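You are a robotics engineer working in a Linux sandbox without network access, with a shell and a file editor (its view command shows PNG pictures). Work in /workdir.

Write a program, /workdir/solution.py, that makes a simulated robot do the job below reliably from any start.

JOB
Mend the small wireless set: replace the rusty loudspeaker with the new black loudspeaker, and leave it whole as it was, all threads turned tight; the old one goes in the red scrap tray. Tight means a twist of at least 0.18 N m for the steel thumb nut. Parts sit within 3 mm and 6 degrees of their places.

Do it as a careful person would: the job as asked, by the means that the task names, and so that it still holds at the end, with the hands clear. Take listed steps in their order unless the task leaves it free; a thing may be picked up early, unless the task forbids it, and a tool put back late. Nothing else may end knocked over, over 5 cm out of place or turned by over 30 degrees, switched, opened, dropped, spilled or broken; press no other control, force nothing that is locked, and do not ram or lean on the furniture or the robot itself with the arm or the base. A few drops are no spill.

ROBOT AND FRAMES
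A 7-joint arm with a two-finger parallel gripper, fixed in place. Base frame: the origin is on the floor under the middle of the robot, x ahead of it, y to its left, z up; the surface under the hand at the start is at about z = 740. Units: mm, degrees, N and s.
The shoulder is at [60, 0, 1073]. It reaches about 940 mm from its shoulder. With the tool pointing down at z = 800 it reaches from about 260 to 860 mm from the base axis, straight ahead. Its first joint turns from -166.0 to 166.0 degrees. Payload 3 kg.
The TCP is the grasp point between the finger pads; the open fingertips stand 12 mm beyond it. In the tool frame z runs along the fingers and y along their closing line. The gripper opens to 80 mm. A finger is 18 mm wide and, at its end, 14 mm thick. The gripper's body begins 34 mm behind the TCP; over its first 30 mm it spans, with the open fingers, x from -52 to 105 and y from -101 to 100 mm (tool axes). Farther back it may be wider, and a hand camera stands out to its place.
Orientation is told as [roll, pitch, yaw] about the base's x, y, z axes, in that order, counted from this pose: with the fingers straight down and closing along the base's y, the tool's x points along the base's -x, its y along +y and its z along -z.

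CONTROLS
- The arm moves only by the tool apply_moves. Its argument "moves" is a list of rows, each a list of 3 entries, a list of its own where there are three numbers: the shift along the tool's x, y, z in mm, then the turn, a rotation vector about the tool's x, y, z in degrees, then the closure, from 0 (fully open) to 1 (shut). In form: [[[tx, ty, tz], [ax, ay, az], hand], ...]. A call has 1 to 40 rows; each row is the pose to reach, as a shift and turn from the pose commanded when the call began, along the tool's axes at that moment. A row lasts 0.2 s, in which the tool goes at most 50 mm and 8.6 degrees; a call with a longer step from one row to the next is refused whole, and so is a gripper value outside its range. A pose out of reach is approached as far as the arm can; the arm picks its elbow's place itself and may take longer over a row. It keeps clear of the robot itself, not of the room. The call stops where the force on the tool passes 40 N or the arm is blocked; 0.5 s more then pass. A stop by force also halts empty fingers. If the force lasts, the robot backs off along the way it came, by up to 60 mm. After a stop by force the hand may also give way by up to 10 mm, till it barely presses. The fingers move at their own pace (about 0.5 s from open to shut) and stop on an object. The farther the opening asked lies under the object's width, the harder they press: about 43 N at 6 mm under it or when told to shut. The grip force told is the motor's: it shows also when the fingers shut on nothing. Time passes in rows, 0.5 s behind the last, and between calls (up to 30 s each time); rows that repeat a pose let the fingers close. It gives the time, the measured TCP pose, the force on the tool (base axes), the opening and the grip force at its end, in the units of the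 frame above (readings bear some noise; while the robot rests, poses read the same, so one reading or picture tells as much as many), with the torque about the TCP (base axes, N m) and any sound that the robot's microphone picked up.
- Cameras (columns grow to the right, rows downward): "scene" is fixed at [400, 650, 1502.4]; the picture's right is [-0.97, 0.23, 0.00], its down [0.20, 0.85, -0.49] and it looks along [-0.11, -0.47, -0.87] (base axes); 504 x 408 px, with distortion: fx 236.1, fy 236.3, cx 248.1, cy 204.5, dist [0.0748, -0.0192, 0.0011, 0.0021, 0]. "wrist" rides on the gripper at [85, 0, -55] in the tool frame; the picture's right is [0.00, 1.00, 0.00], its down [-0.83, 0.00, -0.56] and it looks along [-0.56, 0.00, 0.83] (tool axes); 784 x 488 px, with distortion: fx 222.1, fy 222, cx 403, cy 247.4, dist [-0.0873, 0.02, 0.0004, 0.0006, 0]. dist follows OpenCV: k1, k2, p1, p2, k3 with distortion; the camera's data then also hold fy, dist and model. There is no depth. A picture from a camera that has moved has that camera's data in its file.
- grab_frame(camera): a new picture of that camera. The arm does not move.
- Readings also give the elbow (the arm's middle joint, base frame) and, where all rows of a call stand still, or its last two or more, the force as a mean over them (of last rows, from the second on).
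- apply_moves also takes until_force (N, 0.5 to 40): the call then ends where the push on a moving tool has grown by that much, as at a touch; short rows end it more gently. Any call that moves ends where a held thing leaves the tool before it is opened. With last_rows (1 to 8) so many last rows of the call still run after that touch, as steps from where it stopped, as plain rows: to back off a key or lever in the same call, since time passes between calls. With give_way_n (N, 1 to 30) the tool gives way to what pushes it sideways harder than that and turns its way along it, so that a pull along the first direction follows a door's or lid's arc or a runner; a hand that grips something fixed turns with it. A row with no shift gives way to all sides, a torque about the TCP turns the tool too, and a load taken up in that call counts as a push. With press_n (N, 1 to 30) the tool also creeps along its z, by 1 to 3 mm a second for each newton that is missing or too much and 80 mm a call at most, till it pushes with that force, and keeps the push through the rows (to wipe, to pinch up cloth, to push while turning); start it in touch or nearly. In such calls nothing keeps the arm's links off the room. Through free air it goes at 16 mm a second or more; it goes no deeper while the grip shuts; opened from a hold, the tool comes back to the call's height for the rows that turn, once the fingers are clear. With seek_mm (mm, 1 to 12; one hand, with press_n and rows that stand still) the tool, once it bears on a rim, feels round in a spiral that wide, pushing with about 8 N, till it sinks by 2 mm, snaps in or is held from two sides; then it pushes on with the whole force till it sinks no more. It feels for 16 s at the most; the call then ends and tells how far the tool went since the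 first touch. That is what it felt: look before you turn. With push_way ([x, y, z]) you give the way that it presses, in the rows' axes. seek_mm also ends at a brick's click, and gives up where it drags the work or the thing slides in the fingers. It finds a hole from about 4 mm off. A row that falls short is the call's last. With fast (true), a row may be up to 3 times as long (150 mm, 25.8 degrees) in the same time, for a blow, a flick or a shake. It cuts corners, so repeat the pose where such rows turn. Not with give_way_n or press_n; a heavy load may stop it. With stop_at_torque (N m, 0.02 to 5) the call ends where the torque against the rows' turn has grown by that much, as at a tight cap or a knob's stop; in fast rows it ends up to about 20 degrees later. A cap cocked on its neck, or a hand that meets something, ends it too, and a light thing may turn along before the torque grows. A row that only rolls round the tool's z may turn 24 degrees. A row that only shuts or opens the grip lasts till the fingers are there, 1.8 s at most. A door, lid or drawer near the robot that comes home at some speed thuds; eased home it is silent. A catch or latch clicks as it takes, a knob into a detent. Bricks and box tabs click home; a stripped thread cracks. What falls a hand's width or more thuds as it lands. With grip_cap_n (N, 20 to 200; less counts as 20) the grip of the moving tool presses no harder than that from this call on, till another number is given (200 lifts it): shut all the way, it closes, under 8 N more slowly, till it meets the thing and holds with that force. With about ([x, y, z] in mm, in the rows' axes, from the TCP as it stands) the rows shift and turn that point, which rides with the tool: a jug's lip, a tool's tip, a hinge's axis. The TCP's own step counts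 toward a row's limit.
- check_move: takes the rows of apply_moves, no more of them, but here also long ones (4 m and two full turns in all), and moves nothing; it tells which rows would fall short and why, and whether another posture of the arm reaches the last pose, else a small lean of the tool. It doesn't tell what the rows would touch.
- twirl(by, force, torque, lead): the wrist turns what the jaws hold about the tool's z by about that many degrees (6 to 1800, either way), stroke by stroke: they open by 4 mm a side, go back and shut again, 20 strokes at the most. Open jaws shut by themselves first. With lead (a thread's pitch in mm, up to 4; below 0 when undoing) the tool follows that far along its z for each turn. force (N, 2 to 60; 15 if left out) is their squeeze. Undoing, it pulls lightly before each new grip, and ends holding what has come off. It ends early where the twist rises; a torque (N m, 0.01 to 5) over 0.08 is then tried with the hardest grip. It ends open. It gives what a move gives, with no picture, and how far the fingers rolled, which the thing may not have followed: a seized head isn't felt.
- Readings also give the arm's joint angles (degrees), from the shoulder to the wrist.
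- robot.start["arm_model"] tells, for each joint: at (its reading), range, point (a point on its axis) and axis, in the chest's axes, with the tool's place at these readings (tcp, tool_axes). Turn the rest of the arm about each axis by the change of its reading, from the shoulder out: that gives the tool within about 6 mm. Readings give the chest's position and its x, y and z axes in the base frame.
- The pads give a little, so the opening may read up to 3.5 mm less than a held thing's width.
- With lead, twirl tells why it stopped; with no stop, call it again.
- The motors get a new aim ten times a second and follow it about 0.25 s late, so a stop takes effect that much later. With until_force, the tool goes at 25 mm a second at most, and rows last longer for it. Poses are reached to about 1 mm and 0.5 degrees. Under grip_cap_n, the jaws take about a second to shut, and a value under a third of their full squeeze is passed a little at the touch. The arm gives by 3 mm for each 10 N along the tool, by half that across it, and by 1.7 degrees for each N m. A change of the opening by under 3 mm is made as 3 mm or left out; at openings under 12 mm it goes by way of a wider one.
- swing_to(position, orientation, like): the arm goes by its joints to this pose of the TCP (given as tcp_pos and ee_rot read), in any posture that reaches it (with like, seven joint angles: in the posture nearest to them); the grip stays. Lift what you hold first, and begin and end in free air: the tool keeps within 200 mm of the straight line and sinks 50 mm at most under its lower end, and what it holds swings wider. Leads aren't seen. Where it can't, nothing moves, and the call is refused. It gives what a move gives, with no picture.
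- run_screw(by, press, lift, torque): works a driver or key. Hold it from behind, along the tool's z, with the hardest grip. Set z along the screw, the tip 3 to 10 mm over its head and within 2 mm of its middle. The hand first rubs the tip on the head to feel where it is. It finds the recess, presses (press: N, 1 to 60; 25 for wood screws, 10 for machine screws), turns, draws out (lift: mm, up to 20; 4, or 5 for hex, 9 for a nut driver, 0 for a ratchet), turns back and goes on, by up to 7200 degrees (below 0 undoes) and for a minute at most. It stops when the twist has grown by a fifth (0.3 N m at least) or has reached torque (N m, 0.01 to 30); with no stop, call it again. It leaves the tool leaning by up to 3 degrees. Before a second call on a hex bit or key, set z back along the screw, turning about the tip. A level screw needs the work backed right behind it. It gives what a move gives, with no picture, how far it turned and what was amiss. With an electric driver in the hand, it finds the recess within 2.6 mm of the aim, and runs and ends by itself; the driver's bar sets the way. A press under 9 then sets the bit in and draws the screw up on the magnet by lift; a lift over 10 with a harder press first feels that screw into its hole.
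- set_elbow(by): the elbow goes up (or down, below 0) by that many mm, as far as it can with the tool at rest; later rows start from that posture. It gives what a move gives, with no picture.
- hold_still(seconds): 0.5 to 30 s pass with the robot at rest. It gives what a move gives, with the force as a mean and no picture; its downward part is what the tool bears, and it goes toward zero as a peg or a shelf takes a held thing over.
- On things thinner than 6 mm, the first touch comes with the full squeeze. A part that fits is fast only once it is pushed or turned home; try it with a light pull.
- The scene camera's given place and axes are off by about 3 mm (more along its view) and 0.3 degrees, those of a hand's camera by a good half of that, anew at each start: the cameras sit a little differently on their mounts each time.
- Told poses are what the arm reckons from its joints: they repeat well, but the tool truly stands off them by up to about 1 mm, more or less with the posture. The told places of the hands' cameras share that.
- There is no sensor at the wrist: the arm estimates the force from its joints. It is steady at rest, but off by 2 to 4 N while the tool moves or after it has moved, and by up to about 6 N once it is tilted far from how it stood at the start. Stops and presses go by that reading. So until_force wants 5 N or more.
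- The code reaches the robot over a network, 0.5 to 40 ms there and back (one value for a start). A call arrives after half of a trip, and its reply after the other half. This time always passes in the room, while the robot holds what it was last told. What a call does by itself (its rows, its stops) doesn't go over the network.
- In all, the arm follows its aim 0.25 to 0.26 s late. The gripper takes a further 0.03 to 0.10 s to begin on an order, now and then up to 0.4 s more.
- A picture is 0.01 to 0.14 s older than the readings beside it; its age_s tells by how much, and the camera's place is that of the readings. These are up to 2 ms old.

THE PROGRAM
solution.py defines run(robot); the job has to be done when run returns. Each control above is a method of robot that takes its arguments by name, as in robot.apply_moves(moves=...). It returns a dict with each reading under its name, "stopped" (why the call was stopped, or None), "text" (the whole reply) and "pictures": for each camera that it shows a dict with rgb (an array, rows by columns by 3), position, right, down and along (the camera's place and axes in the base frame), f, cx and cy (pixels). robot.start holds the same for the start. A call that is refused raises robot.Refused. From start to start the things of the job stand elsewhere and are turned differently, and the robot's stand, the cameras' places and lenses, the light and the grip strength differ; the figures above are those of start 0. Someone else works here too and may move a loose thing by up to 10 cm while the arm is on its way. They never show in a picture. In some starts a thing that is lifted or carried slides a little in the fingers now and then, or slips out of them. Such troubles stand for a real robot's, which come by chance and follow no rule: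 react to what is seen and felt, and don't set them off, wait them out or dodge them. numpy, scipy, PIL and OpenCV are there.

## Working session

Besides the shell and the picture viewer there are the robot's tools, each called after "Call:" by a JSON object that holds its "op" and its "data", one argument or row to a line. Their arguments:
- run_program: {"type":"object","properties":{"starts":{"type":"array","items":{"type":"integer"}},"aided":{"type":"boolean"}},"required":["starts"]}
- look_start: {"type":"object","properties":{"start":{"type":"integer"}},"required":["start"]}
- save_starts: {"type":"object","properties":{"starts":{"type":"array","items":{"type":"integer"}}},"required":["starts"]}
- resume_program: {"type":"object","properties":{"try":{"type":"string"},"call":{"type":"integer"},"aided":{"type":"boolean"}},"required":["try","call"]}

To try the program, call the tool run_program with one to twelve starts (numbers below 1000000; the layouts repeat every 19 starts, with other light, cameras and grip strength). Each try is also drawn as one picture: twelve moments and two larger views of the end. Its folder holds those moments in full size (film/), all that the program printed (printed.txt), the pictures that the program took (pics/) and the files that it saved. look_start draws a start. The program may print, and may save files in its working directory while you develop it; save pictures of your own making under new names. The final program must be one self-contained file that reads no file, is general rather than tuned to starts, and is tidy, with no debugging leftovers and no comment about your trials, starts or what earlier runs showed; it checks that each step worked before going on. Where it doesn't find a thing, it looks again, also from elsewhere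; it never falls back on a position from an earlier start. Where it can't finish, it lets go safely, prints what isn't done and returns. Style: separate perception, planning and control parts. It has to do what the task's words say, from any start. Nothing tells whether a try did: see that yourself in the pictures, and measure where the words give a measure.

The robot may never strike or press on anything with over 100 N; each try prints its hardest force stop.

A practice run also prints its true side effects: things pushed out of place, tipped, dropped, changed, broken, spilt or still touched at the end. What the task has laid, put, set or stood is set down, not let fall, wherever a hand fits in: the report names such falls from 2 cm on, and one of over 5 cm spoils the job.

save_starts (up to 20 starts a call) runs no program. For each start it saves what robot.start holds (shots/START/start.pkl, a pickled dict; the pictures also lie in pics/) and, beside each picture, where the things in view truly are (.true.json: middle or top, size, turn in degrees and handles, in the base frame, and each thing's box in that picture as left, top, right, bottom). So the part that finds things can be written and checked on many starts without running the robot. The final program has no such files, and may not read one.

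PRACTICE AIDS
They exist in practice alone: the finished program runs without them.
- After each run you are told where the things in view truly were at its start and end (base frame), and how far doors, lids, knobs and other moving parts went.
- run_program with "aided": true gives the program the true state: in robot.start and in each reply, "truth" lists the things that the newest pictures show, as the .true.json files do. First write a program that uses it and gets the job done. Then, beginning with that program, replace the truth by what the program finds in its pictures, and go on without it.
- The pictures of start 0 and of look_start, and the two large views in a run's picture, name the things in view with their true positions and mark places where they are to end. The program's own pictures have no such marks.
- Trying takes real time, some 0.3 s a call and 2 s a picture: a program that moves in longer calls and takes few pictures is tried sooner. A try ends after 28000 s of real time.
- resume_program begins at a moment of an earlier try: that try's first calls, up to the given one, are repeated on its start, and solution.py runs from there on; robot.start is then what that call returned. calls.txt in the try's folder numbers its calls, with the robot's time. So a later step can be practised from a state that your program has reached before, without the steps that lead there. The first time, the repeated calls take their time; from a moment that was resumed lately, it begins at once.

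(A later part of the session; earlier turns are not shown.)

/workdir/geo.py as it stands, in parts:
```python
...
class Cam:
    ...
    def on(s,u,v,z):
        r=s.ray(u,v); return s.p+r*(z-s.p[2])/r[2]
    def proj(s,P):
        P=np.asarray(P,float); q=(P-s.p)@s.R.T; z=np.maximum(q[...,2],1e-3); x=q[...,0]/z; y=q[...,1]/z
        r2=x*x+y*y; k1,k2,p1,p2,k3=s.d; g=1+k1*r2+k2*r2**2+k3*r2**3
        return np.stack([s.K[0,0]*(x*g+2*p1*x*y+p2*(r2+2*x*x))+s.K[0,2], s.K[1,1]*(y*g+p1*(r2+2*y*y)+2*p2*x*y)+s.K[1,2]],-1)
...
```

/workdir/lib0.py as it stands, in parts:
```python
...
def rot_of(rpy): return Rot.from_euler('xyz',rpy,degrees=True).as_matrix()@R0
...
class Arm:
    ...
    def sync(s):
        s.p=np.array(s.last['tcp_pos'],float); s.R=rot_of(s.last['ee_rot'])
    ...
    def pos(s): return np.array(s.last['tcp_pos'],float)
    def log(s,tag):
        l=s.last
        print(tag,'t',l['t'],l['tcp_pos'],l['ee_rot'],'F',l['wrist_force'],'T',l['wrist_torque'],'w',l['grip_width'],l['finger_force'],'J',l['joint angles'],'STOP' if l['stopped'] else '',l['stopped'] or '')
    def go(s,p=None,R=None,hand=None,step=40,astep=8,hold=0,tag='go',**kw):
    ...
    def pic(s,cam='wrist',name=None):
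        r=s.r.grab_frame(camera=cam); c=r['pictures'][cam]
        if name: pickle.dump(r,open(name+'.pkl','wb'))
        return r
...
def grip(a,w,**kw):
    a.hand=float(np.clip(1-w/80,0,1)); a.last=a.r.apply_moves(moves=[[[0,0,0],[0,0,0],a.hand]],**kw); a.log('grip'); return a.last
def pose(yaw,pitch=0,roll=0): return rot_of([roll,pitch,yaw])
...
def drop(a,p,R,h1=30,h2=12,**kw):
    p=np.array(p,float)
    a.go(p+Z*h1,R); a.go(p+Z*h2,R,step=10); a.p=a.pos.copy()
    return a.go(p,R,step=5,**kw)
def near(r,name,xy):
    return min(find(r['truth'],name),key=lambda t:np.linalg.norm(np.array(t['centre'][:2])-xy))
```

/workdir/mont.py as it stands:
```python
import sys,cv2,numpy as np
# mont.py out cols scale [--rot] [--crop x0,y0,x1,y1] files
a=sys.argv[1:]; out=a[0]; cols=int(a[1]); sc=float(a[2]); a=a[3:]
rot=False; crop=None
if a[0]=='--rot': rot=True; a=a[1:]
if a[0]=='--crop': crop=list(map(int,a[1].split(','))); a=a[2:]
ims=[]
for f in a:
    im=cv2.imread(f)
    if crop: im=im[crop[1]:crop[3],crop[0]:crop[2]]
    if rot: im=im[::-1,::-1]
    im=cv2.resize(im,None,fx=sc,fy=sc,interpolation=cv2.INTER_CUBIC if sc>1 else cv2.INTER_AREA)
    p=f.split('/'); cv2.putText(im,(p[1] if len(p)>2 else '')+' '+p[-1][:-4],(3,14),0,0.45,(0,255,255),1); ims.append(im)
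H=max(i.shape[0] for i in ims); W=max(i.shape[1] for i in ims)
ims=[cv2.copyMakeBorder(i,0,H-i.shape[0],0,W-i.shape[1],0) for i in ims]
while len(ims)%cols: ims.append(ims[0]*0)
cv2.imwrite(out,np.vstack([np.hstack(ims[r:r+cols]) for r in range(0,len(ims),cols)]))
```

View /workdir/v/a.png

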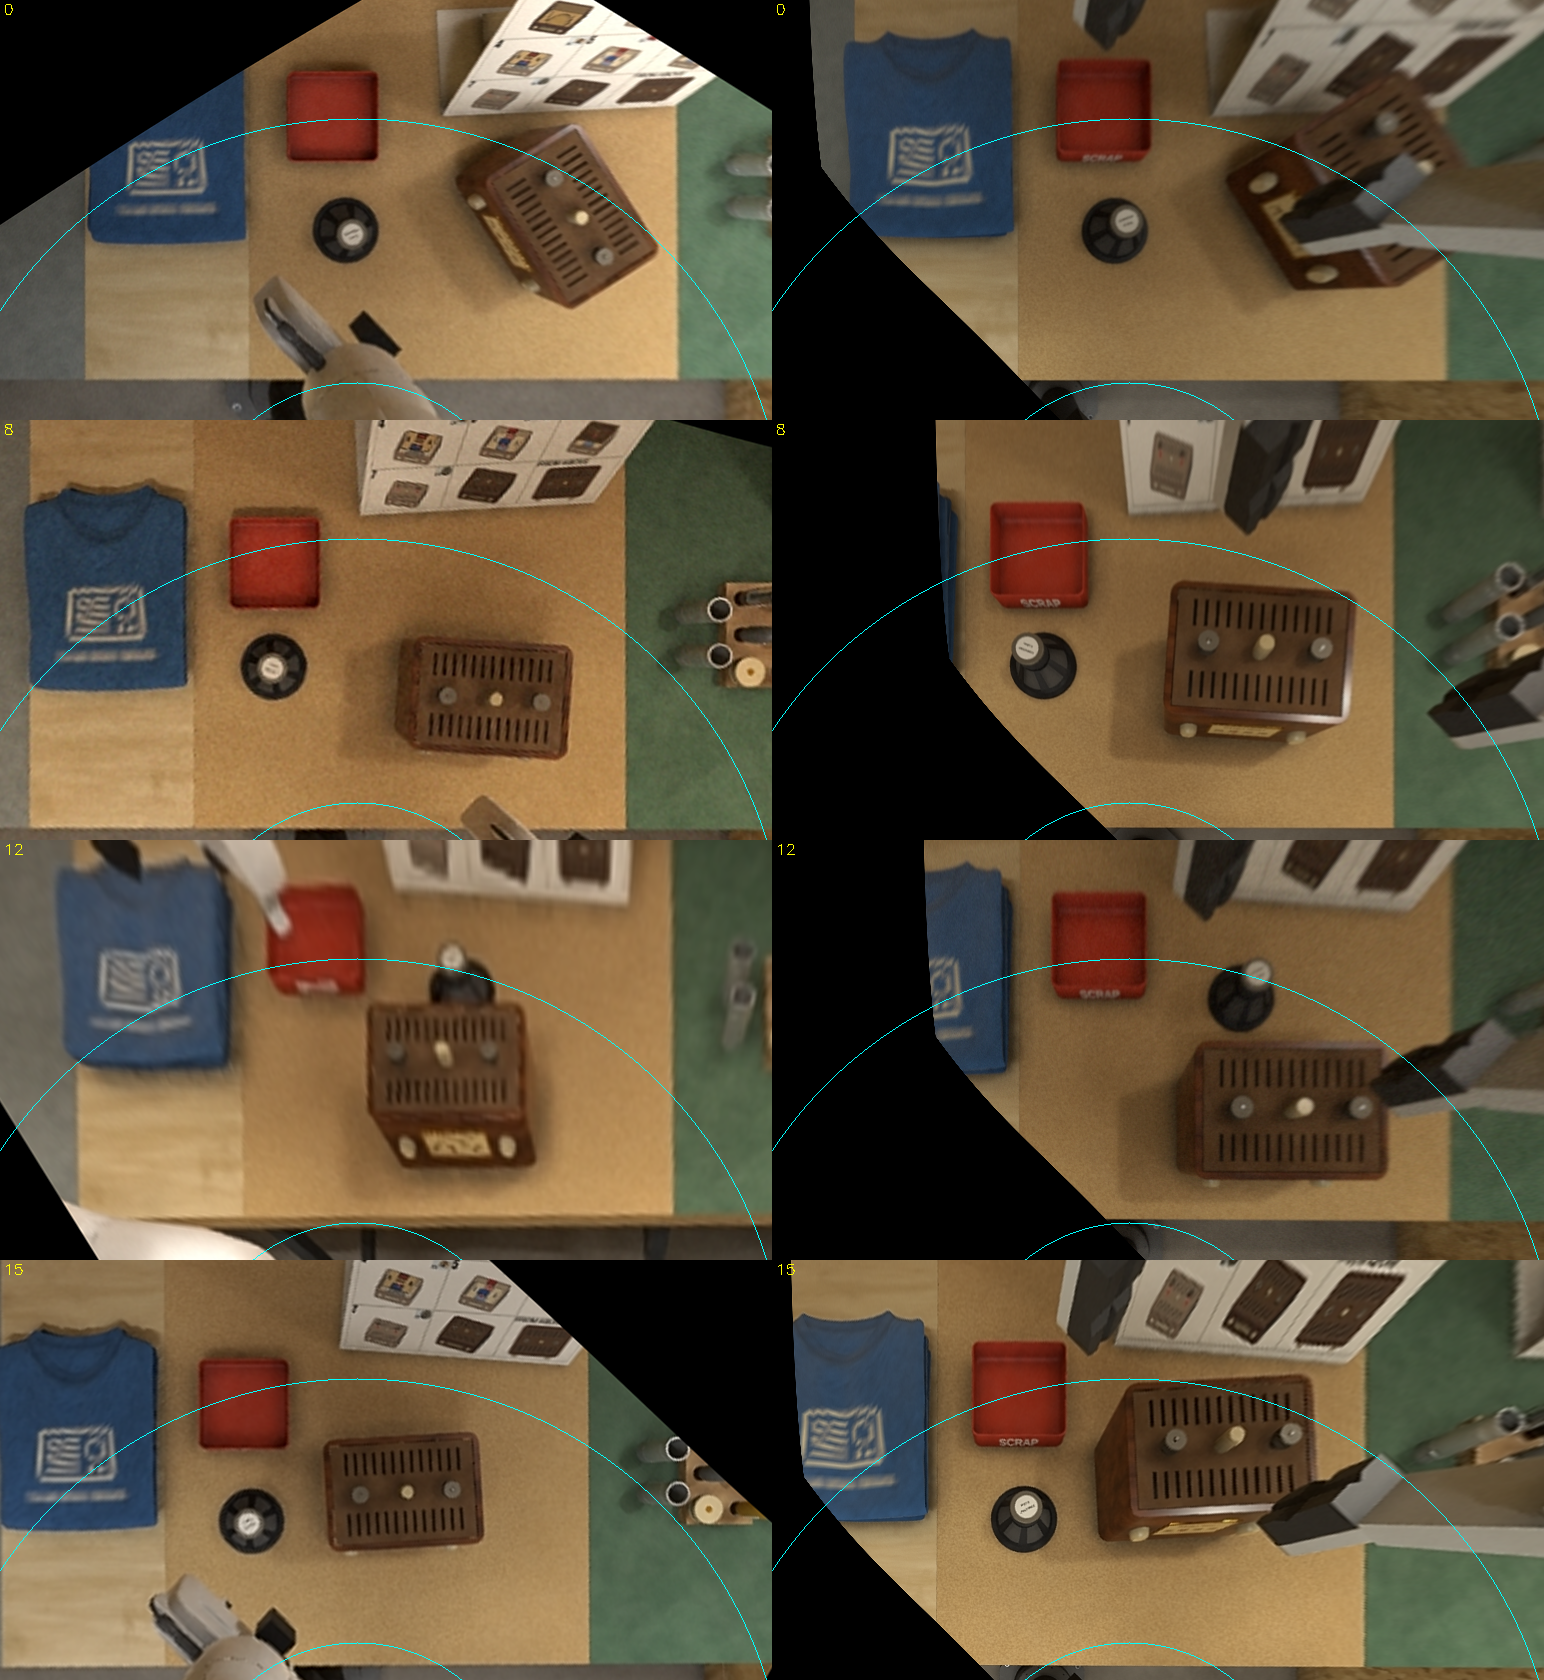

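```bash
cd /workdir; tail -2 runs/012_start14/calls.txt; python3 -c "
from geo import *
c=Cam('runs/012_start14/pics/339_wrist.png')
print(c.on(281,772-488,748),c.on(335,774-488,759))
c=Cam('runs/012_start14/pics/248_wrist.png')
print(c.on(1127-784,1284-976,748),c.on(1135-784,1233-976,759))
"; python3 mont.py v/a.png 2 3 --crop 230,170,480,400 runs/012_start14/pics/{339,248}_wrist.png runs/011_start14/pics/{184,193}_wrist.png; python3 mont.py v/b.png 1 5 --crop 400,370,520,488 runs/011_start14/pics/184_wrist.png
```

```text
326 521.1 s apply_moves
327 521.2 s grab_frame
[567.71  25.65 748.  ] [530.71  59.72 759.  ]
[564.87  25.91 748.  ] [527.64  56.64 759.  ]
```

View /workdir/v/a.png

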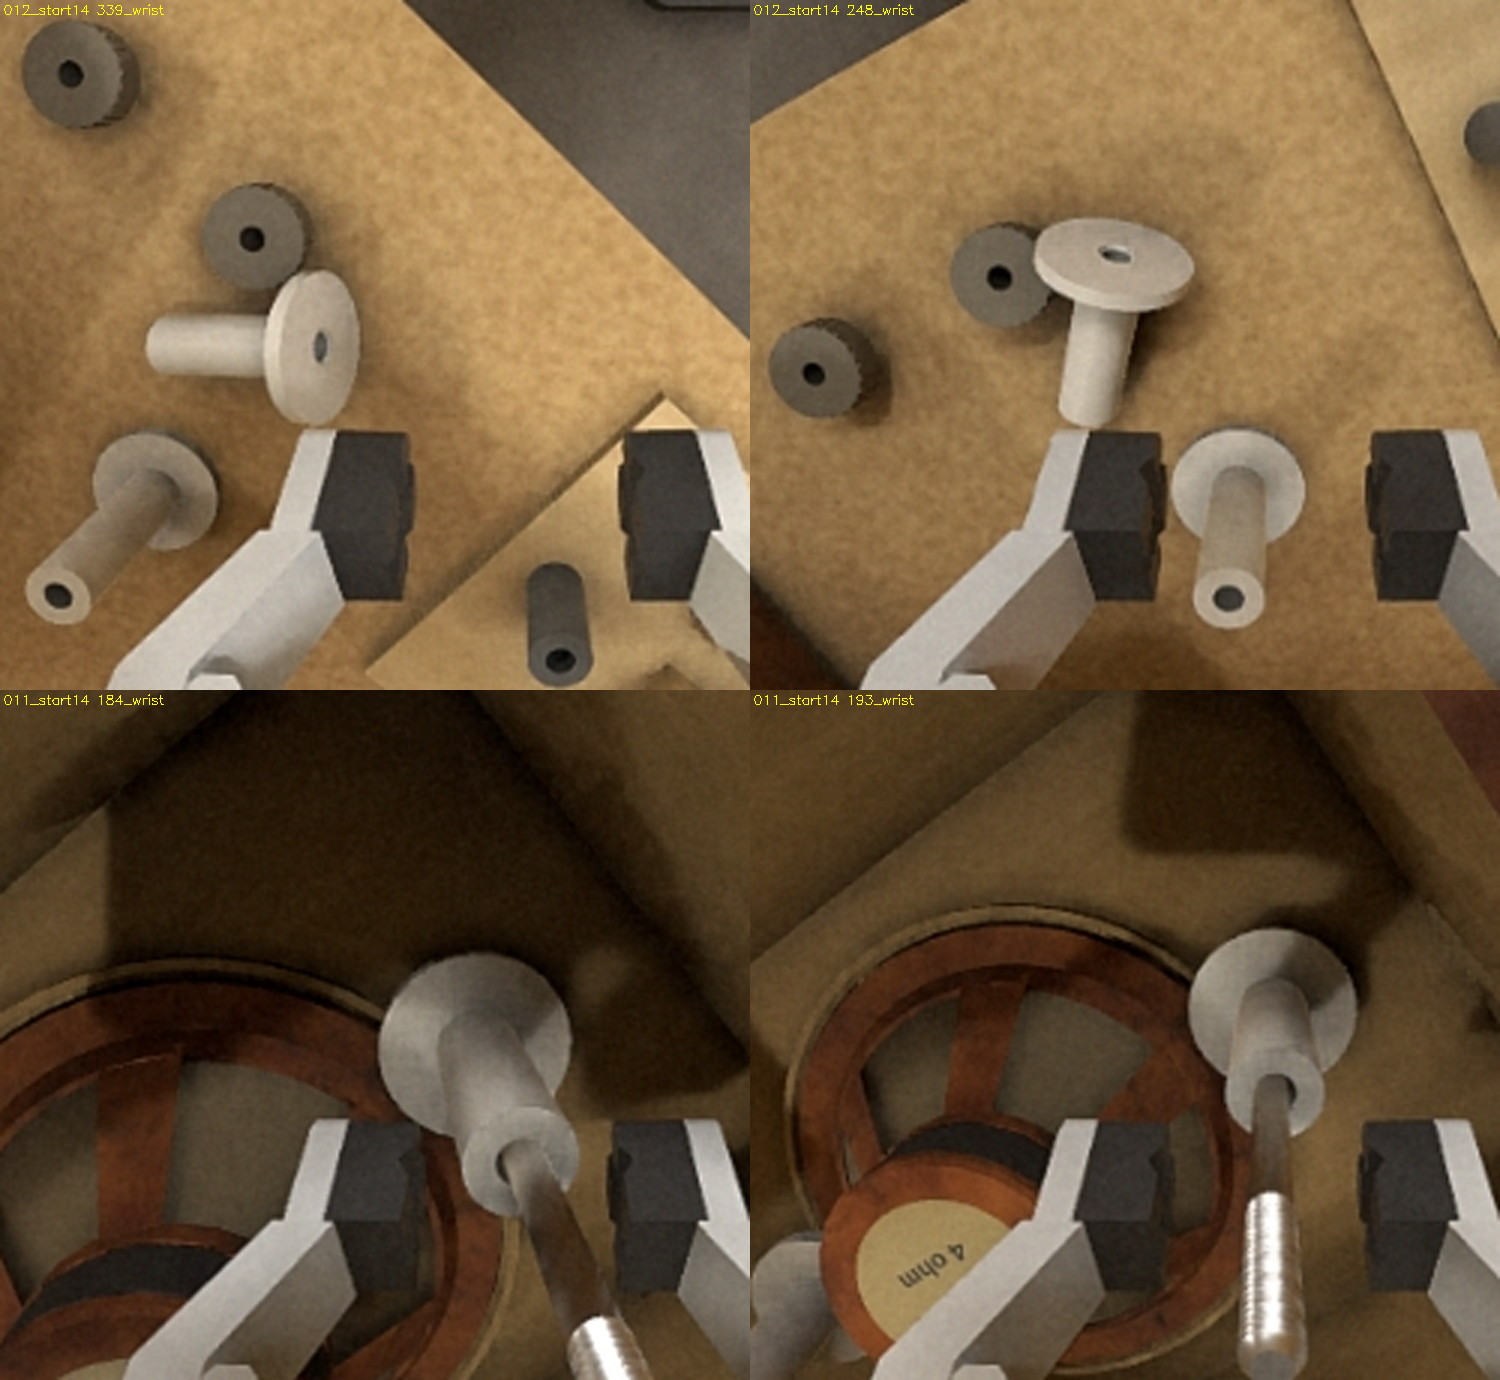

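```bash
cd /workdir; cat >> lib0.py <<'EOF'
def arrive(a,p,R,tol=0.35,n=4,h=9,quiet=True):
    p=np.array(p,float); a.go(p+Z*(h+6),R,tag=None); a.go(p+Z*h,R,tag=None)
    for i in range(n):
        a.sync(); a.go(p,R,step=10,tag=None); e=a.pos-p; ea=Rot.from_matrix(rot_of(a.last['ee_rot'])@R.T).as_rotvec(degrees=True)
        print('   arrive',i,e,ea)
        if np.linalg.norm(e[:2])<tol or i==n-1: break
        a.sync(); a.go(p+Z*h,R,tag=None); 
        a.go(p,R,step=10,tag=None); e=a.pos-p; ea=Rot.from_matrix(rot_of(a.last['ee_rot'])@R.T).as_rotvec(degrees=True)
        print('   arrive+',i,e,ea)
        if np.linalg.norm(e[:2])<tol: break
        a.sync(); a.go(p+Z*h,R,tag=None); a.go(p,R,step=10,tag=None); e=a.pos-p; print('   arrive++',e); break
    return e
def only(r,*names):
    for t in r['truth']:
        if any(n in t['name'] for n in names): print('   ',t['name'],[v for k,v in t.items() if k not in('box','name','size')])
EOF
sed -i 's/    def log(s,tag):/    def log(s,tag):\n        if tag is None: return/; s/l\[.stopped.\] or ..)/(l["stopped"] or "")[:40])/' lib0.py
cat > ex2.py <<'EOF'
def run(robot):
    a=Arm(robot); a.hand=1-30/80
    Y=np.radians(-81); U=np.array([np.cos(Y),np.sin(Y)]); C=np.array([657.3,-212.3])
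    def put(S,yaw,rl,spot,probe):
        R=pose(yaw,24,0); L=11; G=np.array([2.5,0,12.])+R.T@Z*L/2
        g=np.array([*spot,788-L/2]); a.go([*a.p[:2],920],hand=1-30/80); a.go(g+Z*130-R@G,R); a.go(g+Z*50-R@G,R); r=a.pic(); only(r,'clamp')
        g[:2]=near(r,'white speaker clamp',spot)['centre'][:2]
        drop(a,g-R@G,R,until_force=6); grip(a,0); a.go(a.p+Z*140); only(a.pic(),'clamp')
        if a.last['grip_width']<10: raise SystemExit
        g=np.array([*S,856+48-L/2]); p=g-R@G
        a.go(p+Z*25,R); only(a.pic(),'clamp'); print('aim',p)
        if probe:
            for dx,dy in[(x,0) for x in(0,-3,-2,-1,1,2,3)]+[(0,y) for y in(-3,-2,-1,1,2,3)]:
                q=p+[dx,dy,0]
                arrive(a,q+Z*3,R); o=a.pos-p
                r=a.go(q-Z*7,R,step=3,until_force=5,tag=None)
                print('PROBE',dx,dy,o,a.pos-p,bool(r['stopped']),r['wrist_force'],r['grip_width'])
                a.go(a.p+Z*14,tag=None)
            only(a.pic(),'clamp','cabinet')
        arrive(a,p+Z*3,R)
        r=a.go(p-Z*10,R,step=3,until_force=5)
        if r['stopped']:
            r=robot.apply_moves(moves=[[[0,0,0],[0,0,0],1.0]]*3,press_n=8,seek_mm=4,push_way=list(a.R.T@-Z)); a.last=r; print(r['text']); a.sync()
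        a.go(p-Z*84,R,step=10,until_force=8); a.pic()
        R2=pose(yaw,24,rl); g=np.array([*S,802+8-L/2])
        a.go(g-R2@G,R2,step=3,astep=3,until_force=8); only(a.pic(),'clamp','cabinet')
        grip(a,28); a.go(a.p+Z*90,step=20); only(a.pic(),'clamp','cabinet')
    put(C-72*U,-26,8,[603,55],True)
    R=pose(138,-20); g=np.array([554.5,35.6,749.7]); G=np.array([0,0,4.5])
    a.go([*a.p[:2],940]); a.go([555,36,940],pose(60,0)); a.go(g+Z*100-R@G,R,hand=1-30/80); only(a.pic(),'clamp')
    a.go(g+Z*50-R@G,R); a.pic()
    drop(a,g+Z*1.5-R@G,R,until_force=6); grip(a,0); a.go(a.p+Z*80); only(a.pic(),'clamp')
    R=pose(180,60); g=np.array([680,60,790.]); a.go(g+Z*60-R@G,R); only(a.pic(),'clamp')
    a.go(g+Z*5-R@G,R); a.go(g-Z*15-R@G,R,step=5,until_force=5); only(a.pic(),'clamp')
    grip(a,50); a.go(a.p+Z*60); only(a.pic(),'clamp'); a.go(a.p+Z*80); a.go(R=pose(100,10))
    r=a.pic(); only(r,'clamp')
    put(C+72*U,44,-8,[670,60],False)
EOF
cat lib0.py ex2.py > solution.py
```

```text
(no output)
```

Call:
{"op": "resume_program", "data": {
  "try": "012_start14",
  "call": 327,
  "aided": true
}}

```text
start 14: the program ran to its end; ended at 653 s after 154 calls; force stops 0; side effects: none; picture: runs/013_start14/film.png
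truly, at the start (base frame, mm): midget radio cabinet middle [654.0, -214.0, 798.0], turned -81.0 degrees; new black loudspeaker middle [707.0, 63.0, 764.0], turned -76.0 degrees; midget back cover middle [661.0, -213.0, 848.0], turned -81.0 degrees; steel thumb nut middle [649.0, -142.0, 848.0], turned -81.0 degrees; steel thumb nut middle [672.0, -284.0, 848.0], turned -81.0 degrees; red scrap tray top [926.0, 112.0, 744.0], turned 90.0 degrees
truly, at the end (base frame, mm): midget radio cabinet middle [650.0, -213.0, 798.0], turned -81.0 degrees; new black loudspeaker middle [657.0, -212.0, 774.0], turned -80.0 degrees; white speaker clamp middle [585.0, 70.0, 753.0], turned -79.0 degrees; white speaker clamp middle [646.0, -140.0, 778.0], turned -79.0 degrees; plywood shelf middle [541.0, 231.0, 757.0], turned -90.0 degrees; blue battery pack middle [498.0, 231.0, 756.0], turned -90.0 degrees; red wireless module middle [584.0, 231.0, 755.0], turned -90.0 degrees; midget back cover middle [659.0, -453.0, 751.0], turned -81.0 degrees; steel thumb nut middle [519.0, -30.0, 747.0], turned 179.0 degrees; steel thumb nut middle [516.0, 31.0, 751.0], turned -108.0 degrees; rusty loudspeaker middle [904.0, 105.0, 780.0], turned -52.0 degrees; red scrap tray top [926.0, 112.0, 744.0], turned 90.0 degrees; red scrap tray middle [926.0, 112.0, 754.0], turned -90.0 degrees
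.0]]
grip t 637.0 [676.7, 61.1, 819.9] [-0.5, 59.8, 179.1] F [3.3, -1.8, -0.7] T [-0.07, 0.24, 0.08] w 50.2 0.0 J [-54.1, 54.2, 56.0, 124.7, -163.4, 43.0, -54.7]  
go t 637.9 [676.1, 60.4, 880.2] [-0.4, 59.8, 179.1] F [4.0, -0.7, -1.6] T [-0.02, 0.23, -0.19] w 50.2 0.0 J [-58.2, 46.1, 61.5, 127.0, -156.2, 38.5, -56.1]  
    white speaker clamp [[587.0, 69.0, 753.0], -79.0, 103, [722.0, 785.0]]
    white speaker clamp [[646.0, -140.0, 778.0], -79.0, 0, [754.0, 802.0]]
go t 639.0 [677.0, 60.9, 959.7] [-0.5, 59.8, 179.1] F [4.0, -0.9, -2.2] T [0.08, 0.16, -0.17] w 50.2 0.0 J [-64.1, 35.2, 69.0, 127.4, -145.9, 30.5, -58.5]  
go t 641.9 [676.6, 60.8, 960.2] [0.2, 9.8, 99.7] F [0.2, -1.6, -2.9] T [0.13, 0.05, -0.08] w 50.2 0.1 J [-49.9, 41.7, 68.7, 106.5, -53.1, 68.4, -60.4]  
    white speaker clamp [[587.0, 69.0, 753.0], -79.0, 103, [722.0, 785.0]]
    white speaker clamp [[646.0, -140.0, 778.0], -79.0, 0, [754.0, 802.0]]
go t 642.7 [676.8, 60.3, 962.8] [0.2, 9.8, 99.6] F [0.2, -1.5, -2.0] T [0.2, 0.06, -0.1] w 30.2 0.2 J [-50.1, 41.5, 68.9, 106.4, -52.9, 68.5, -60.5]  
go t 644.8 [675.9, 65.0, 959.8] [0.1, 24.0, 43.6] F [0.4, -2.2, -2.1] T [0.01, 0.09, 0.01] w 30.2 0.1 J [-29.1, 43.4, 52.7, 87.1, -41.6, 91.1, -12.4]  
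go t 645.7 [675.5, 65.5, 879.5] [0.1, 24.1, 43.8] F [-1.6, -1.3, -1.1] T [0.15, -0.14, 0.04] w 30.2 0.0 J [-27.8, 49.6, 49.6, 89.4, -46.0, 84.6, -9.6]  
    white speaker clamp [[587.0, 69.0, 753.0], -79.0, 103, [722.0, 785.0]]
    white speaker clamp [[646.0, -140.0, 778.0], -79.0, 0, [754.0, 802.0]]
go t 646.8 [592.7, 74.4, 859.7] [-0.1, 23.9, 43.8] F [-0.6, 0.8, -1.7] T [-0.04, 0.04, 0.18] w 30.2 0.1 J [-36.9, 41.8, 54.6, 110.3, -45.4, 75.5, -2.8]  
go t 647.8 [592.4, 75.5, 841.8] [0.1, 24.0, 43.9] F [-0.9, -0.4, -0.6] T [0.09, -0.09, 0.17] w 30.2 0.0 J [-35.6, 43.6, 52.9, 110.0, -46.6, 74.3, -2.1]  
go t 650.6 [593.0, 73.6, 791.6] [0.0, 24.0, 43.8] F [-1.5, -1.3, -0.9] T [0.1, -0.03, 0.16] w 30.2 0.1 J [-33.1, 48.9, 49.0, 108.9, -50.8, 71.1, 0.1] STOP stopped in row 11: the force on the tool
grip t 651.6 [592.9, 73.6, 791.7] [0.0, 24.0, 43.8] F [-0.8, -1.8, -3.2] T [0.17, 0.09, 0.13] w 0.0 33.0 J [-33.1, 48.9, 49.0, 108.9, -50.8, 71.1, 0.1]  
go t 652.9 [592.1, 73.4, 931.5] [0.0, 23.9, 43.8] F [-0.6, -3.0, -0.3] T [0.22, 0.08, -0.09] w 0.0 33.6 J [-40.7, 34.5, 59.7, 109.7, -39.1, 80.6, -7.0]  
    white speaker clamp [[585.0, 70.0, 753.0], -79.0, 103, [722.0, 785.0]]
    white speaker clamp [[646.0, -140.0, 778.0], -79.0, 0, [754.0, 802.0]]
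```

```bash
cd /workdir; cat runs/013_start14/printed.txt | sed 's/ T \[[^]]*\]//' | cut -c1-400
```

```text
go t 518.6 [673.4, -277.7, 920.6] [-0.6, 24.0, 44.0] F [-1.9, -1.0, -1.4] w 31.0 0.1 J [-17.0, 37.2, -2.5, 86.6, -21.6, 68.5, -53.1]  
go t 521.0 [609.1, 51.2, 916.5] [-0.1, 23.6, -26.2] F [0.9, -2.9, 0.0] w 31.0 0.1 J [0.0, 23.1, 2.1, 108.4, 10.6, 69.9, 22.7]  
go t 521.9 [609.3, 51.4, 837.0] [0.0, 23.8, -25.8] F [1.8, -3.5, -0.2] w 31.0 0.1 J [0.1, 31.1, 2.2, 109.0, 11.2, 61.6, 20.9]  
    white speaker clamp [[543.0, 46.0, 753.0], -90.0, 104, [725.0, 781.0]]
    white speaker clamp [[603.0, 55.0, 764.0], -73.0, 0, [740.0, 788.0]]
go t 522.8 [608.7, 51.6, 816.3] [-0.1, 23.9, -25.9] F [0.7, -3.3, -1.0] w 31.0 0.0 J [0.2, 33.4, 2.3, 108.8, 11.3, 59.7, 20.6]  
go t 523.7 [608.8, 51.5, 798.7] [-0.1, 23.9, -25.9] F [0.5, -0.5, 0.1] w 31.0 0.1 J [0.2, 35.4, 2.3, 108.4, 11.4, 58.0, 20.3]  
go t 524.8 [609.9, 51.9, 786.6] [-0.1, 23.9, -25.9] F [1.1, -0.6, -0.7] w 31.0 0.1 J [0.2, 37.0, 2.3, 107.8, 11.4, 57.0, 20.1]  
grip t 525.8 [609.9, 51.9, 786.6] [-0.1, 23.9, -25.9] F [1.1, -0.5, -0.8] w 15.0 44.8 J [0.2, 37.0, 2.3, 107.8, 11.4, 57.0, 20.1]  
go t 527.1 [609.6, 52.1, 926.8] [-0.1, 23.9, -25.9] F [0.1, -0.8, -0.3] w 15.0 45.0 J [0.1, 22.5, 2.0, 107.7, 10.6, 71.5, 22.7]  
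    white speaker clamp [[543.0, 46.0, 753.0], -90.0, 104, [725.0, 781.0]]
    white speaker clamp [[603.0, 55.0, 904.0], -73.0, 0, [880.0, 928.0]]
go t 528.8 [652.6, -144.3, 927.8] [-0.1, 23.9, -25.9] F [-0.3, -1.2, -1.7] w 15.0 44.6 J [-11.4, 33.7, -4.5, 89.0, 6.7, 81.1, 7.8]  
    white speaker clamp [[543.0, 46.0, 753.0], -90.0, 104, [725.0, 781.0]]
    white speaker clamp [[646.0, -141.0, 905.0], -73.0, 0, [881.0, 929.0]]
aim [ 652.48 -144.33  902.95]
   arrive 0 [0.42 0.13 0.05] [-0.13 -0.05  0.14]
   arrive+ 0 [-0.08  0.03  0.15] [ 0.13  0.05 -0.24]
PROBE 0 0 [-0.08  0.03  3.15] [ 0.22  0.13 -7.15] False [0.8, -1.8, 0.5] 15.0
   arrive 0 [ 0.02  0.13 -0.45] [0.13 0.05 0.36]
PROBE -3 0 [-2.98  0.13  2.55] [-2.88 -0.17 -0.05] True [0.1, -1.5, -0.4] 15.0
   arrive 0 [0.32 0.33 0.35] [-0.13 -0.05 -0.16]
   arrive+ 0 [-0.38 -0.57  0.45] [ 0.08 -0.04  0.26]
   arrive++ [ 0.12  0.13 -0.75]
PROBE -2 0 [-1.88  0.13  2.25] [-0.98  0.53 -7.45] False [2.5, 0.3, 0.7] 15.0
   arrive 0 [0.32 0.33 0.15] [ 0.08 -0.04  0.26]
   arrive+ 0 [0.22 0.03 0.05] [ 0.13  0.05 -0.24]
PROBE -1 0 [-0.78  0.03  3.05] [-1.18  0.43 -7.65] False [0.4, -1.2, -2.5] 15.0
   arrive 0 [-0.68 -0.17 -0.15] [-0.17 -0.14  0.24]
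   arrive+ 0 [ 0.32  0.23 -0.15] [ 0.25  0.1  -0.18]
   arrive++ [ 0.52 -0.07 -0.25]
PROBE 1 0 [ 1.52 -0.07  2.75] [ 0.52  0.23 -1.35] True [0.1, -1.2, -2.3] 15.0
   arrive 0 [-0.78 -0.97 -0.85] [-0.13 -0.05 -0.26]
   arrive+ 0 [0.82 0.63 0.65] [-0.17 -0.14  0.24]
   arrive++ [ 0.12  0.13 -0.65]
PROBE 2 0 [2.12 0.13 2.35] [ 1.72  0.23 -1.15] True [-1.0, -0.3, -0.9] 15.0
   arrive 0 [-0.58  0.53  0.45] [-0.21 -0.01  0.18]
   arrive+ 0 [ 0.22 -0.47 -0.85] [ 0.3   0.19 -0.08]
   arrive++ [-0.18  0.23  0.65]
PROBE 3 0 [2.82 0.23 3.65] [ 2.82  0.03 -0.05] True [-0.5, -2.0, -0.5] 15.0
   arrive 0 [-0.28  0.03  0.25] [0.29 0.19 0.52]
PROBE 0 -3 [-0.28 -2.97  3.25] [-0.48 -3.27 -0.25] True [-0.3, -4.0, 0.4] 15.0
   arrive 0 [0.12 0.03 0.15] [-0.05 -0.31 -0.04]
PROBE 0 -2 [ 0.12 -1.97  3.15] [ 0.02 -1.07 -1.15] True [0.2, -0.7, -0.5] 15.0
   arrive 0 [ 0.12 -0.37 -1.15] [-0.16  0.08 -0.02]
   arrive+ 0 [ 0.02 -0.37  0.95] [ 0.03 -0.35  0.02]
   arrive++ [ 0.22 -0.17 -0.35]
PROBE 0 -1 [ 0.22 -1.17  2.65] [ 0.12 -0.27 -1.65] True [0.5, -2.6, -1.6] 15.0
   arrive 0 [-0.18  0.53 -0.15] [-0.25 -0.1  -0.02]
   arrive+ 0 [ 0.12 -0.87  0.35] [ 0.25  0.1  -0.08]
   arrive++ [ 0.22  0.13 -0.45]
PROBE 0 1 [0.22 1.13 2.55] [ 0.02  1.13 -7.65] False [0.0, -1.4, -1.1] 15.0
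   arrive 0 [ 0.02 -0.07 -0.65] [ 0.25  0.1  -0.08]
PROBE 0 2 [0.02 1.93 2.35] [-0.08  1.73 -7.15] False [2.3, -3.1, -0.8] 15.0
   arrive 0 [0.52 1.13 0.05] [-0.3  -0.19 -0.02]
   arrive+ 0 [ 0.22 -0.57 -0.05] [ 0.21  0.01 -0.08]
   arrive++ [-0.28  0.03  0.05]
PROBE 0 3 [-0.28  3.03  3.05] [-0.28  2.63 -1.75] True [0.3, -2.1, -1.0] 15.0
    midget radio cabinet [[650.0, -213.0, 798.0], -81.0, 0, [740.0, 856.0]]
    white speaker clamp [[543.0, 46.0, 753.0], -90.0, 104, [725.0, 781.0]]
    white speaker clamp [[645.0, -139.0, 893.0], -74.0, 1, [868.0, 917.0]]
   arrive 0 [0.32 0.03 0.25] [-0.54  0.15 -0.06]
go t 610.2 [652.2, -143.6, 892.8] [-0.4, 24.0, -26.2] F [2.3, -0.2, -1.4] w 15.0 44.5 J [-11.1, 36.4, -4.7, 90.1, 6.9, 77.5, 7.7]  
go t 613.7 [652.5, -144.2, 819.1] [-0.5, 24.0, -26.2] F [3.2, 0.0, 1.3] w 15.0 45.1 J [-11.3, 43.2, -4.3, 90.2, 7.4, 70.6, 7.1]  
go t 615.2 [651.9, -144.5, 813.2] [5.0, 24.2, -26.7] F [3.3, -0.1, -1.8] w 15.1 44.8 J [-14.0, 43.3, -2.7, 91.2, 11.8, 69.0, 4.9] STOP stopped in row 4: the force on the tool 
    midget radio cabinet [[650.0, -213.0, 798.0], -81.0, 0, [740.0, 856.0]]
    white speaker clamp [[543.0, 46.0, 753.0], -90.0, 104, [725.0, 781.0]]
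    white speaker clamp [[646.0, -141.0, 791.0], -79.0, 2, [766.0, 816.0]]
grip t 616.2 [651.8, -145.1, 814.2] [5.4, 23.9, -26.5] F [1.6, -1.5, -1.1] w 28.1 0.1 J [-14.2, 42.9, -2.6, 91.7, 12.0, 68.6, 4.5]  
go t 617.7 [651.0, -145.7, 903.2] [5.4, 23.8, -26.6] F [0.4, -1.0, -2.3] w 28.1 0.1 J [-14.2, 34.6, -3.1, 91.6, 11.2, 76.9, 5.9]  
    midget radio cabinet [[650.0, -213.0, 798.0], -81.0, 0, [740.0, 856.0]]
    white speaker clamp [[543.0, 46.0, 753.0], -90.0, 104, [725.0, 781.0]]
    white speaker clamp [[646.0, -140.0, 778.0], -79.0, 0, [754.0, 802.0]]
go t 618.5 [650.8, -146.3, 940.2] [5.4, 23.8, -26.5] F [2.0, -2.5, -2.3] w 28.1 0.2 J [-14.2, 31.8, -3.2, 90.4, 10.9, 80.8, 6.5]  
go t 621.4 [553.2, 34.8, 941.0] [-0.2, -0.5, 60.2] F [0.4, -2.4, -3.4] w 28.1 0.0 J [-6.8, 2.0, 10.7, 137.6, -0.2, 40.0, -56.1]  
go t 624.1 [554.6, 33.1, 854.9] [-0.5, -19.9, 138.5] F [0.6, -1.2, -1.1] w 31.1 0.0 J [-16.2, 19.4, 16.4, 127.4, 10.7, 49.2, -146.4]  
    white speaker clamp [[543.0, 46.0, 753.0], -90.0, 104, [725.0, 781.0]]
    white speaker clamp [[646.0, -140.0, 778.0], -79.0, 0, [754.0, 802.0]]
go t 625.1 [555.3, 34.0, 805.1] [-0.5, -19.9, 138.2] F [0.9, -2.1, -1.3] w 31.1 0.0 J [-15.5, 26.0, 15.8, 126.7, 9.5, 43.2, -146.4]  
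go t 625.8 [556.1, 33.8, 786.7] [-0.5, -19.9, 138.2] F [0.3, -2.6, -0.4] w 31.1 0.1 J [-15.3, 28.7, 15.5, 126.1, 9.0, 41.2, -146.4]  
go t 626.7 [555.7, 33.6, 768.6] [-0.5, -19.9, 138.2] F [1.7, -1.5, -0.2] w 31.1 0.0 J [-15.1, 31.3, 15.2, 125.6, 8.6, 39.3, -146.5]  
go t 627.9 [556.2, 35.1, 755.5] [-0.5, -19.8, 138.2] F [-0.1, -0.9, 0.7] w 31.1 0.1 J [-14.8, 33.2, 15.0, 124.9, 8.2, 37.9, -146.4]  
grip t 628.8 [556.1, 35.0, 755.5] [-0.5, -19.9, 138.2] F [-0.6, -0.8, 0.1] w 14.2 45.2 J [-14.8, 33.2, 15.0, 124.9, 8.2, 38.0, -146.4]  
go t 629.7 [554.8, 35.3, 835.3] [-0.5, -19.9, 138.2] F [0.6, -1.3, -0.8] w 14.2 45.2 J [-16.8, 22.0, 17.2, 127.4, 9.8, 46.6, -145.7]  
    white speaker clamp [[542.0, 46.0, 833.0], -92.0, 104, [805.0, 862.0]]
    white speaker clamp [[646.0, -140.0, 778.0], -79.0, 0, [754.0, 802.0]]
go t 634.2 [675.7, 59.8, 853.8] [-0.8, 60.4, 179.3] F [3.3, -0.6, -0.5] w 14.2 45.0 J [-55.0, 47.8, 57.6, 126.2, -161.1, 39.9, -52.2]  
    white speaker clamp [[675.0, 60.0, 836.0], -163.0, 23, [805.0, 868.0]]
    white speaker clamp [[646.0, -140.0, 778.0], -79.0, 0, [754.0, 802.0]]
go t 635.1 [676.0, 60.7, 825.3] [-0.7, 60.3, 179.4] F [4.1, -1.1, -0.5] w 14.2 45.0 J [-57.5, 57.1, 58.8, 125.4, -164.0, 43.6, -58.3]  
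go t 636.0 [676.7, 61.1, 819.9] [-0.5, 59.8, 179.1] F [3.2, -1.7, -0.9] w 14.2 44.6 J [-54.1, 54.2, 56.0, 124.7, -163.4, 43.0, -54.7]  
    white speaker clamp [[676.0, 61.0, 803.0], -164.0, 24, [771.0, 834.0]]
    white speaker clamp [[646.0, -140.0, 778.0], -79.0, 0, [754.0, 802.0]]
grip t 637.0 [676.7, 61.1, 819.9] [-0.5, 59.8, 179.1] F [3.3, -1.8, -0.7] w 50.2 0.0 J [-54.1, 54.2, 56.0, 124.7, -163.4, 43.0, -54.7]  
go t 637.9 [676.1, 60.4, 880.2] [-0.4, 59.8, 179.1] F [4.0, -0.7, -1.6] w 50.2 0.0 J [-58.2, 46.1, 61.5, 127.0, -156.2, 38.5, -56.1]  
    white speaker clamp [[587.0, 69.0, 753.0], -79.0, 103, [722.0, 785.0]]
    white speaker clamp [[646.0, -140.0, 778.0], -79.0, 0, [754.0, 802.0]]
go t 639.0 [677.0, 60.9, 959.7] [-0.5, 59.8, 179.1] F [4.0, -0.9, -2.2] w 50.2 0.0 J [-64.1, 35.2, 69.0, 127.4, -145.9, 30.5, -58.5]  
go t 641.9 [676.6, 60.8, 960.2] [0.2, 9.8, 99.7] F [0.2, -1.6, -2.9] w 50.2 0.1 J [-49.9, 41.7, 68.7, 106.5, -53.1, 68.4, -60.4]  
    white speaker clamp [[587.0, 69.0, 753.0], -79.0, 103, [722.0, 785.0]]
    white speaker clamp [[646.0, -140.0, 778.0], -79.0, 0, [754.0, 802.0]]
go t 642.7 [676.8, 60.3, 962.8] [0.2, 9.8, 99.6] F [0.2, -1.5, -2.0] w 30.2 0.2 J [-50.1, 41.5, 68.9, 106.4, -52.9, 68.5, -60.5]  
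go t 644.8 [675.9, 65.0, 959.8] [0.1, 24.0, 43.6] F [0.4, -2.2, -2.1] w 30.2 0.1 J [-29.1, 43.4, 52.7, 87.1, -41.6, 91.1, -12.4]  
go t 645.7 [675.5, 65.5, 879.5] [0.1, 24.1, 43.8] F [-1.6, -1.3, -1.1] w 30.2 0.0 J [-27.8, 49.6, 49.6, 89.4, -46.0, 84.6, -9.6]  
    white speaker clamp [[587.0, 69.0, 753.0], -79.0, 103, [722.0, 785.0]]
    white speaker clamp [[646.0, -140.0, 778.0], -79.0, 0, [754.0, 802.0]]
go t 646.8 [592.7, 74.4, 859.7] [-0.1, 23.9, 43.8] F [-0.6, 0.8, -1.7] w 30.2 0.1 J [-36.9, 41.8, 54.6, 110.3, -45.4, 75.5, -2.8]  
go t 647.8 [592.4, 75.5, 841.8] [0.1, 24.0, 43.9] F [-0.9, -0.4, -0.6] w 30.2 0.0 J [-35.6, 43.6, 52.9, 110.0, -46.6, 74.3, -2.1]  
go t 650.6 [593.0, 73.6, 791.6] [0.0, 24.0, 43.8] F [-1.5, -1.3, -0.9] w 30.2 0.1 J [-33.1, 48.9, 49.0, 108.9, -50.8, 71.1, 0.1] STOP stopped in row 11: the force on the tool
grip t 651.6 [592.9, 73.6, 791.7] [0.0, 24.0, 43.8] F [-0.8, -1.8, -3.2] w 0.0 33.0 J [-33.1, 48.9, 49.0, 108.9, -50.8, 71.1, 0.1]  
go t 652.9 [592.1, 73.4, 931.5] [0.0, 23.9, 43.8] F [-0.6, -3.0, -0.3] w 0.0 33.6 J [-40.7, 34.5, 59.7, 109.7, -39.1, 80.6, -7.0]  
    white speaker clamp [[585.0, 70.0, 753.0], -79.0, 103, [722.0, 785.0]]
    white speaker clamp [[646.0, -140.0, 778.0], -79.0, 0, [754.0, 802.0]]
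```

```bash
cd /workdir; f=($(ls runs/013_start14/pics/*_wrist.png)); echo ${f[@]}; n=${#f[@]}; python3 mont.py v/a.png 2 1 ${f[2]} ${f[3]} ${f[$((n-9))]} ${f[$((n-8))]} ${f[$((n-6))]} ${f[$((n-1))]}
```

```text
runs/013_start14/pics/359_wrist.png runs/013_start14/pics/364_wrist.png runs/013_start14/pics/370_wrist.png runs/013_start14/pics/372_wrist.png runs/013_start14/pics/472_wrist.png runs/013_start14/pics/479_wrist.png runs/013_start14/pics/481_wrist.png runs/013_start14/pics/484_wrist.png runs/013_start14/pics/488_wrist.png runs/013_start14/pics/490_wrist.png runs/013_start14/pics/496_wrist.png runs/013_start14/pics/498_wrist.png runs/013_start14/pics/501_wrist.png runs/013_start14/pics/504_wrist.png runs/013_start14/pics/508_wrist.png runs/013_start14/pics/512_wrist.png runs/013_start14/pics/518_wrist.png
```

View /workdir/v/a.png

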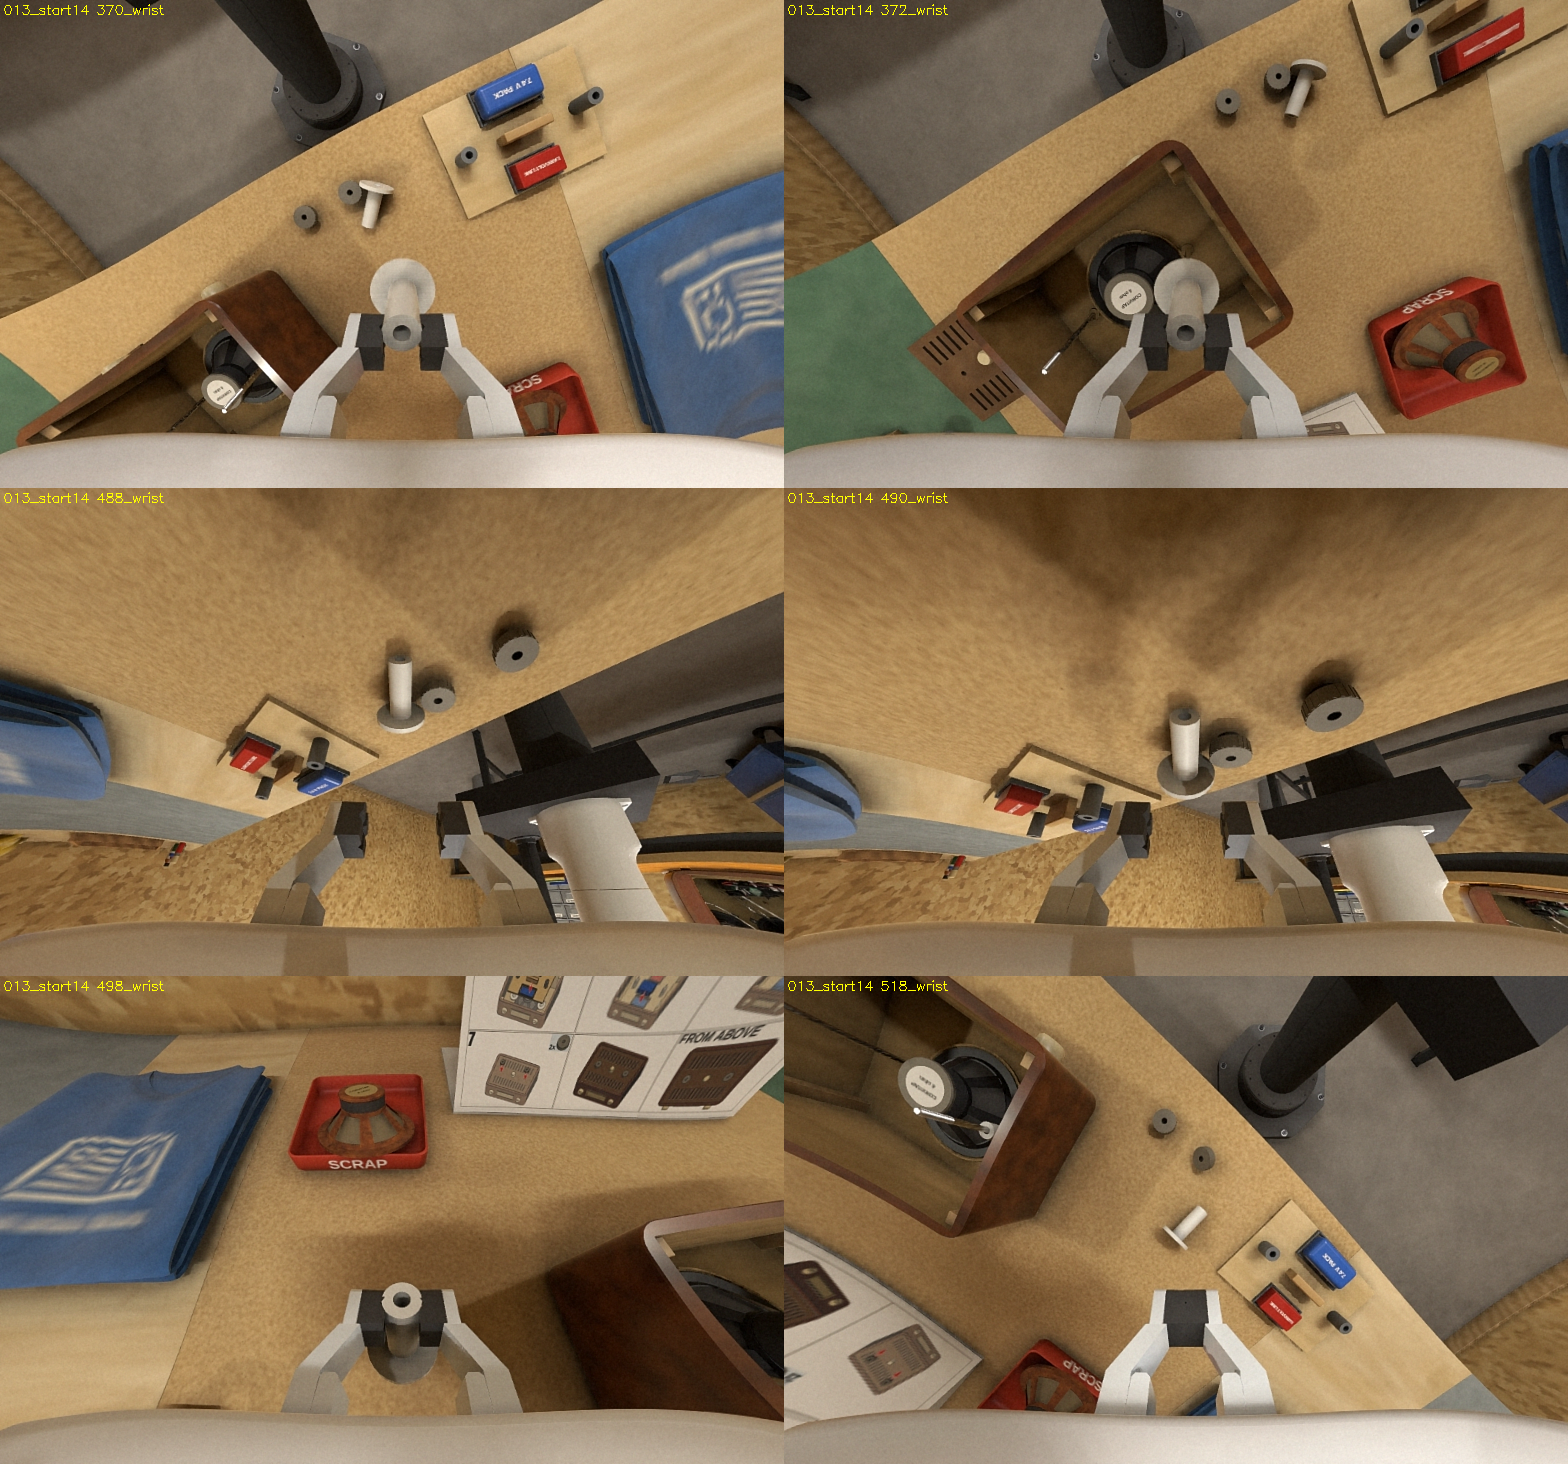

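```bash
cd /workdir; python3 - <<'EOF'
from geo import *
import glob
ims=[]
for n in (488,490,496,498,501,504,508,512,518):
    c=Cam(f'runs/013_start14/pics/{n}_wrist.png'); u,v=c.proj([518,15,748]); 
    s=222/np.linalg.norm(c.p-[518,15,748])*60
    M=np.array([[s/250,0,u-s],[0,s/250,v-s]]); im=cv2.warpAffine(c.im,M,(500,500),flags=cv2.INTER_CUBIC|cv2.WARP_INVERSE_MAP)
    cv2.putText(im,str(n),(3,14),0,0.5,(0,255,255),1); ims.append(im)
cv2.imwrite('v/a.png',np.vstack([np.hstack(ims[i:i+3]) for i in(0,3,6)]))
EOF
```

```text
(no output)
```

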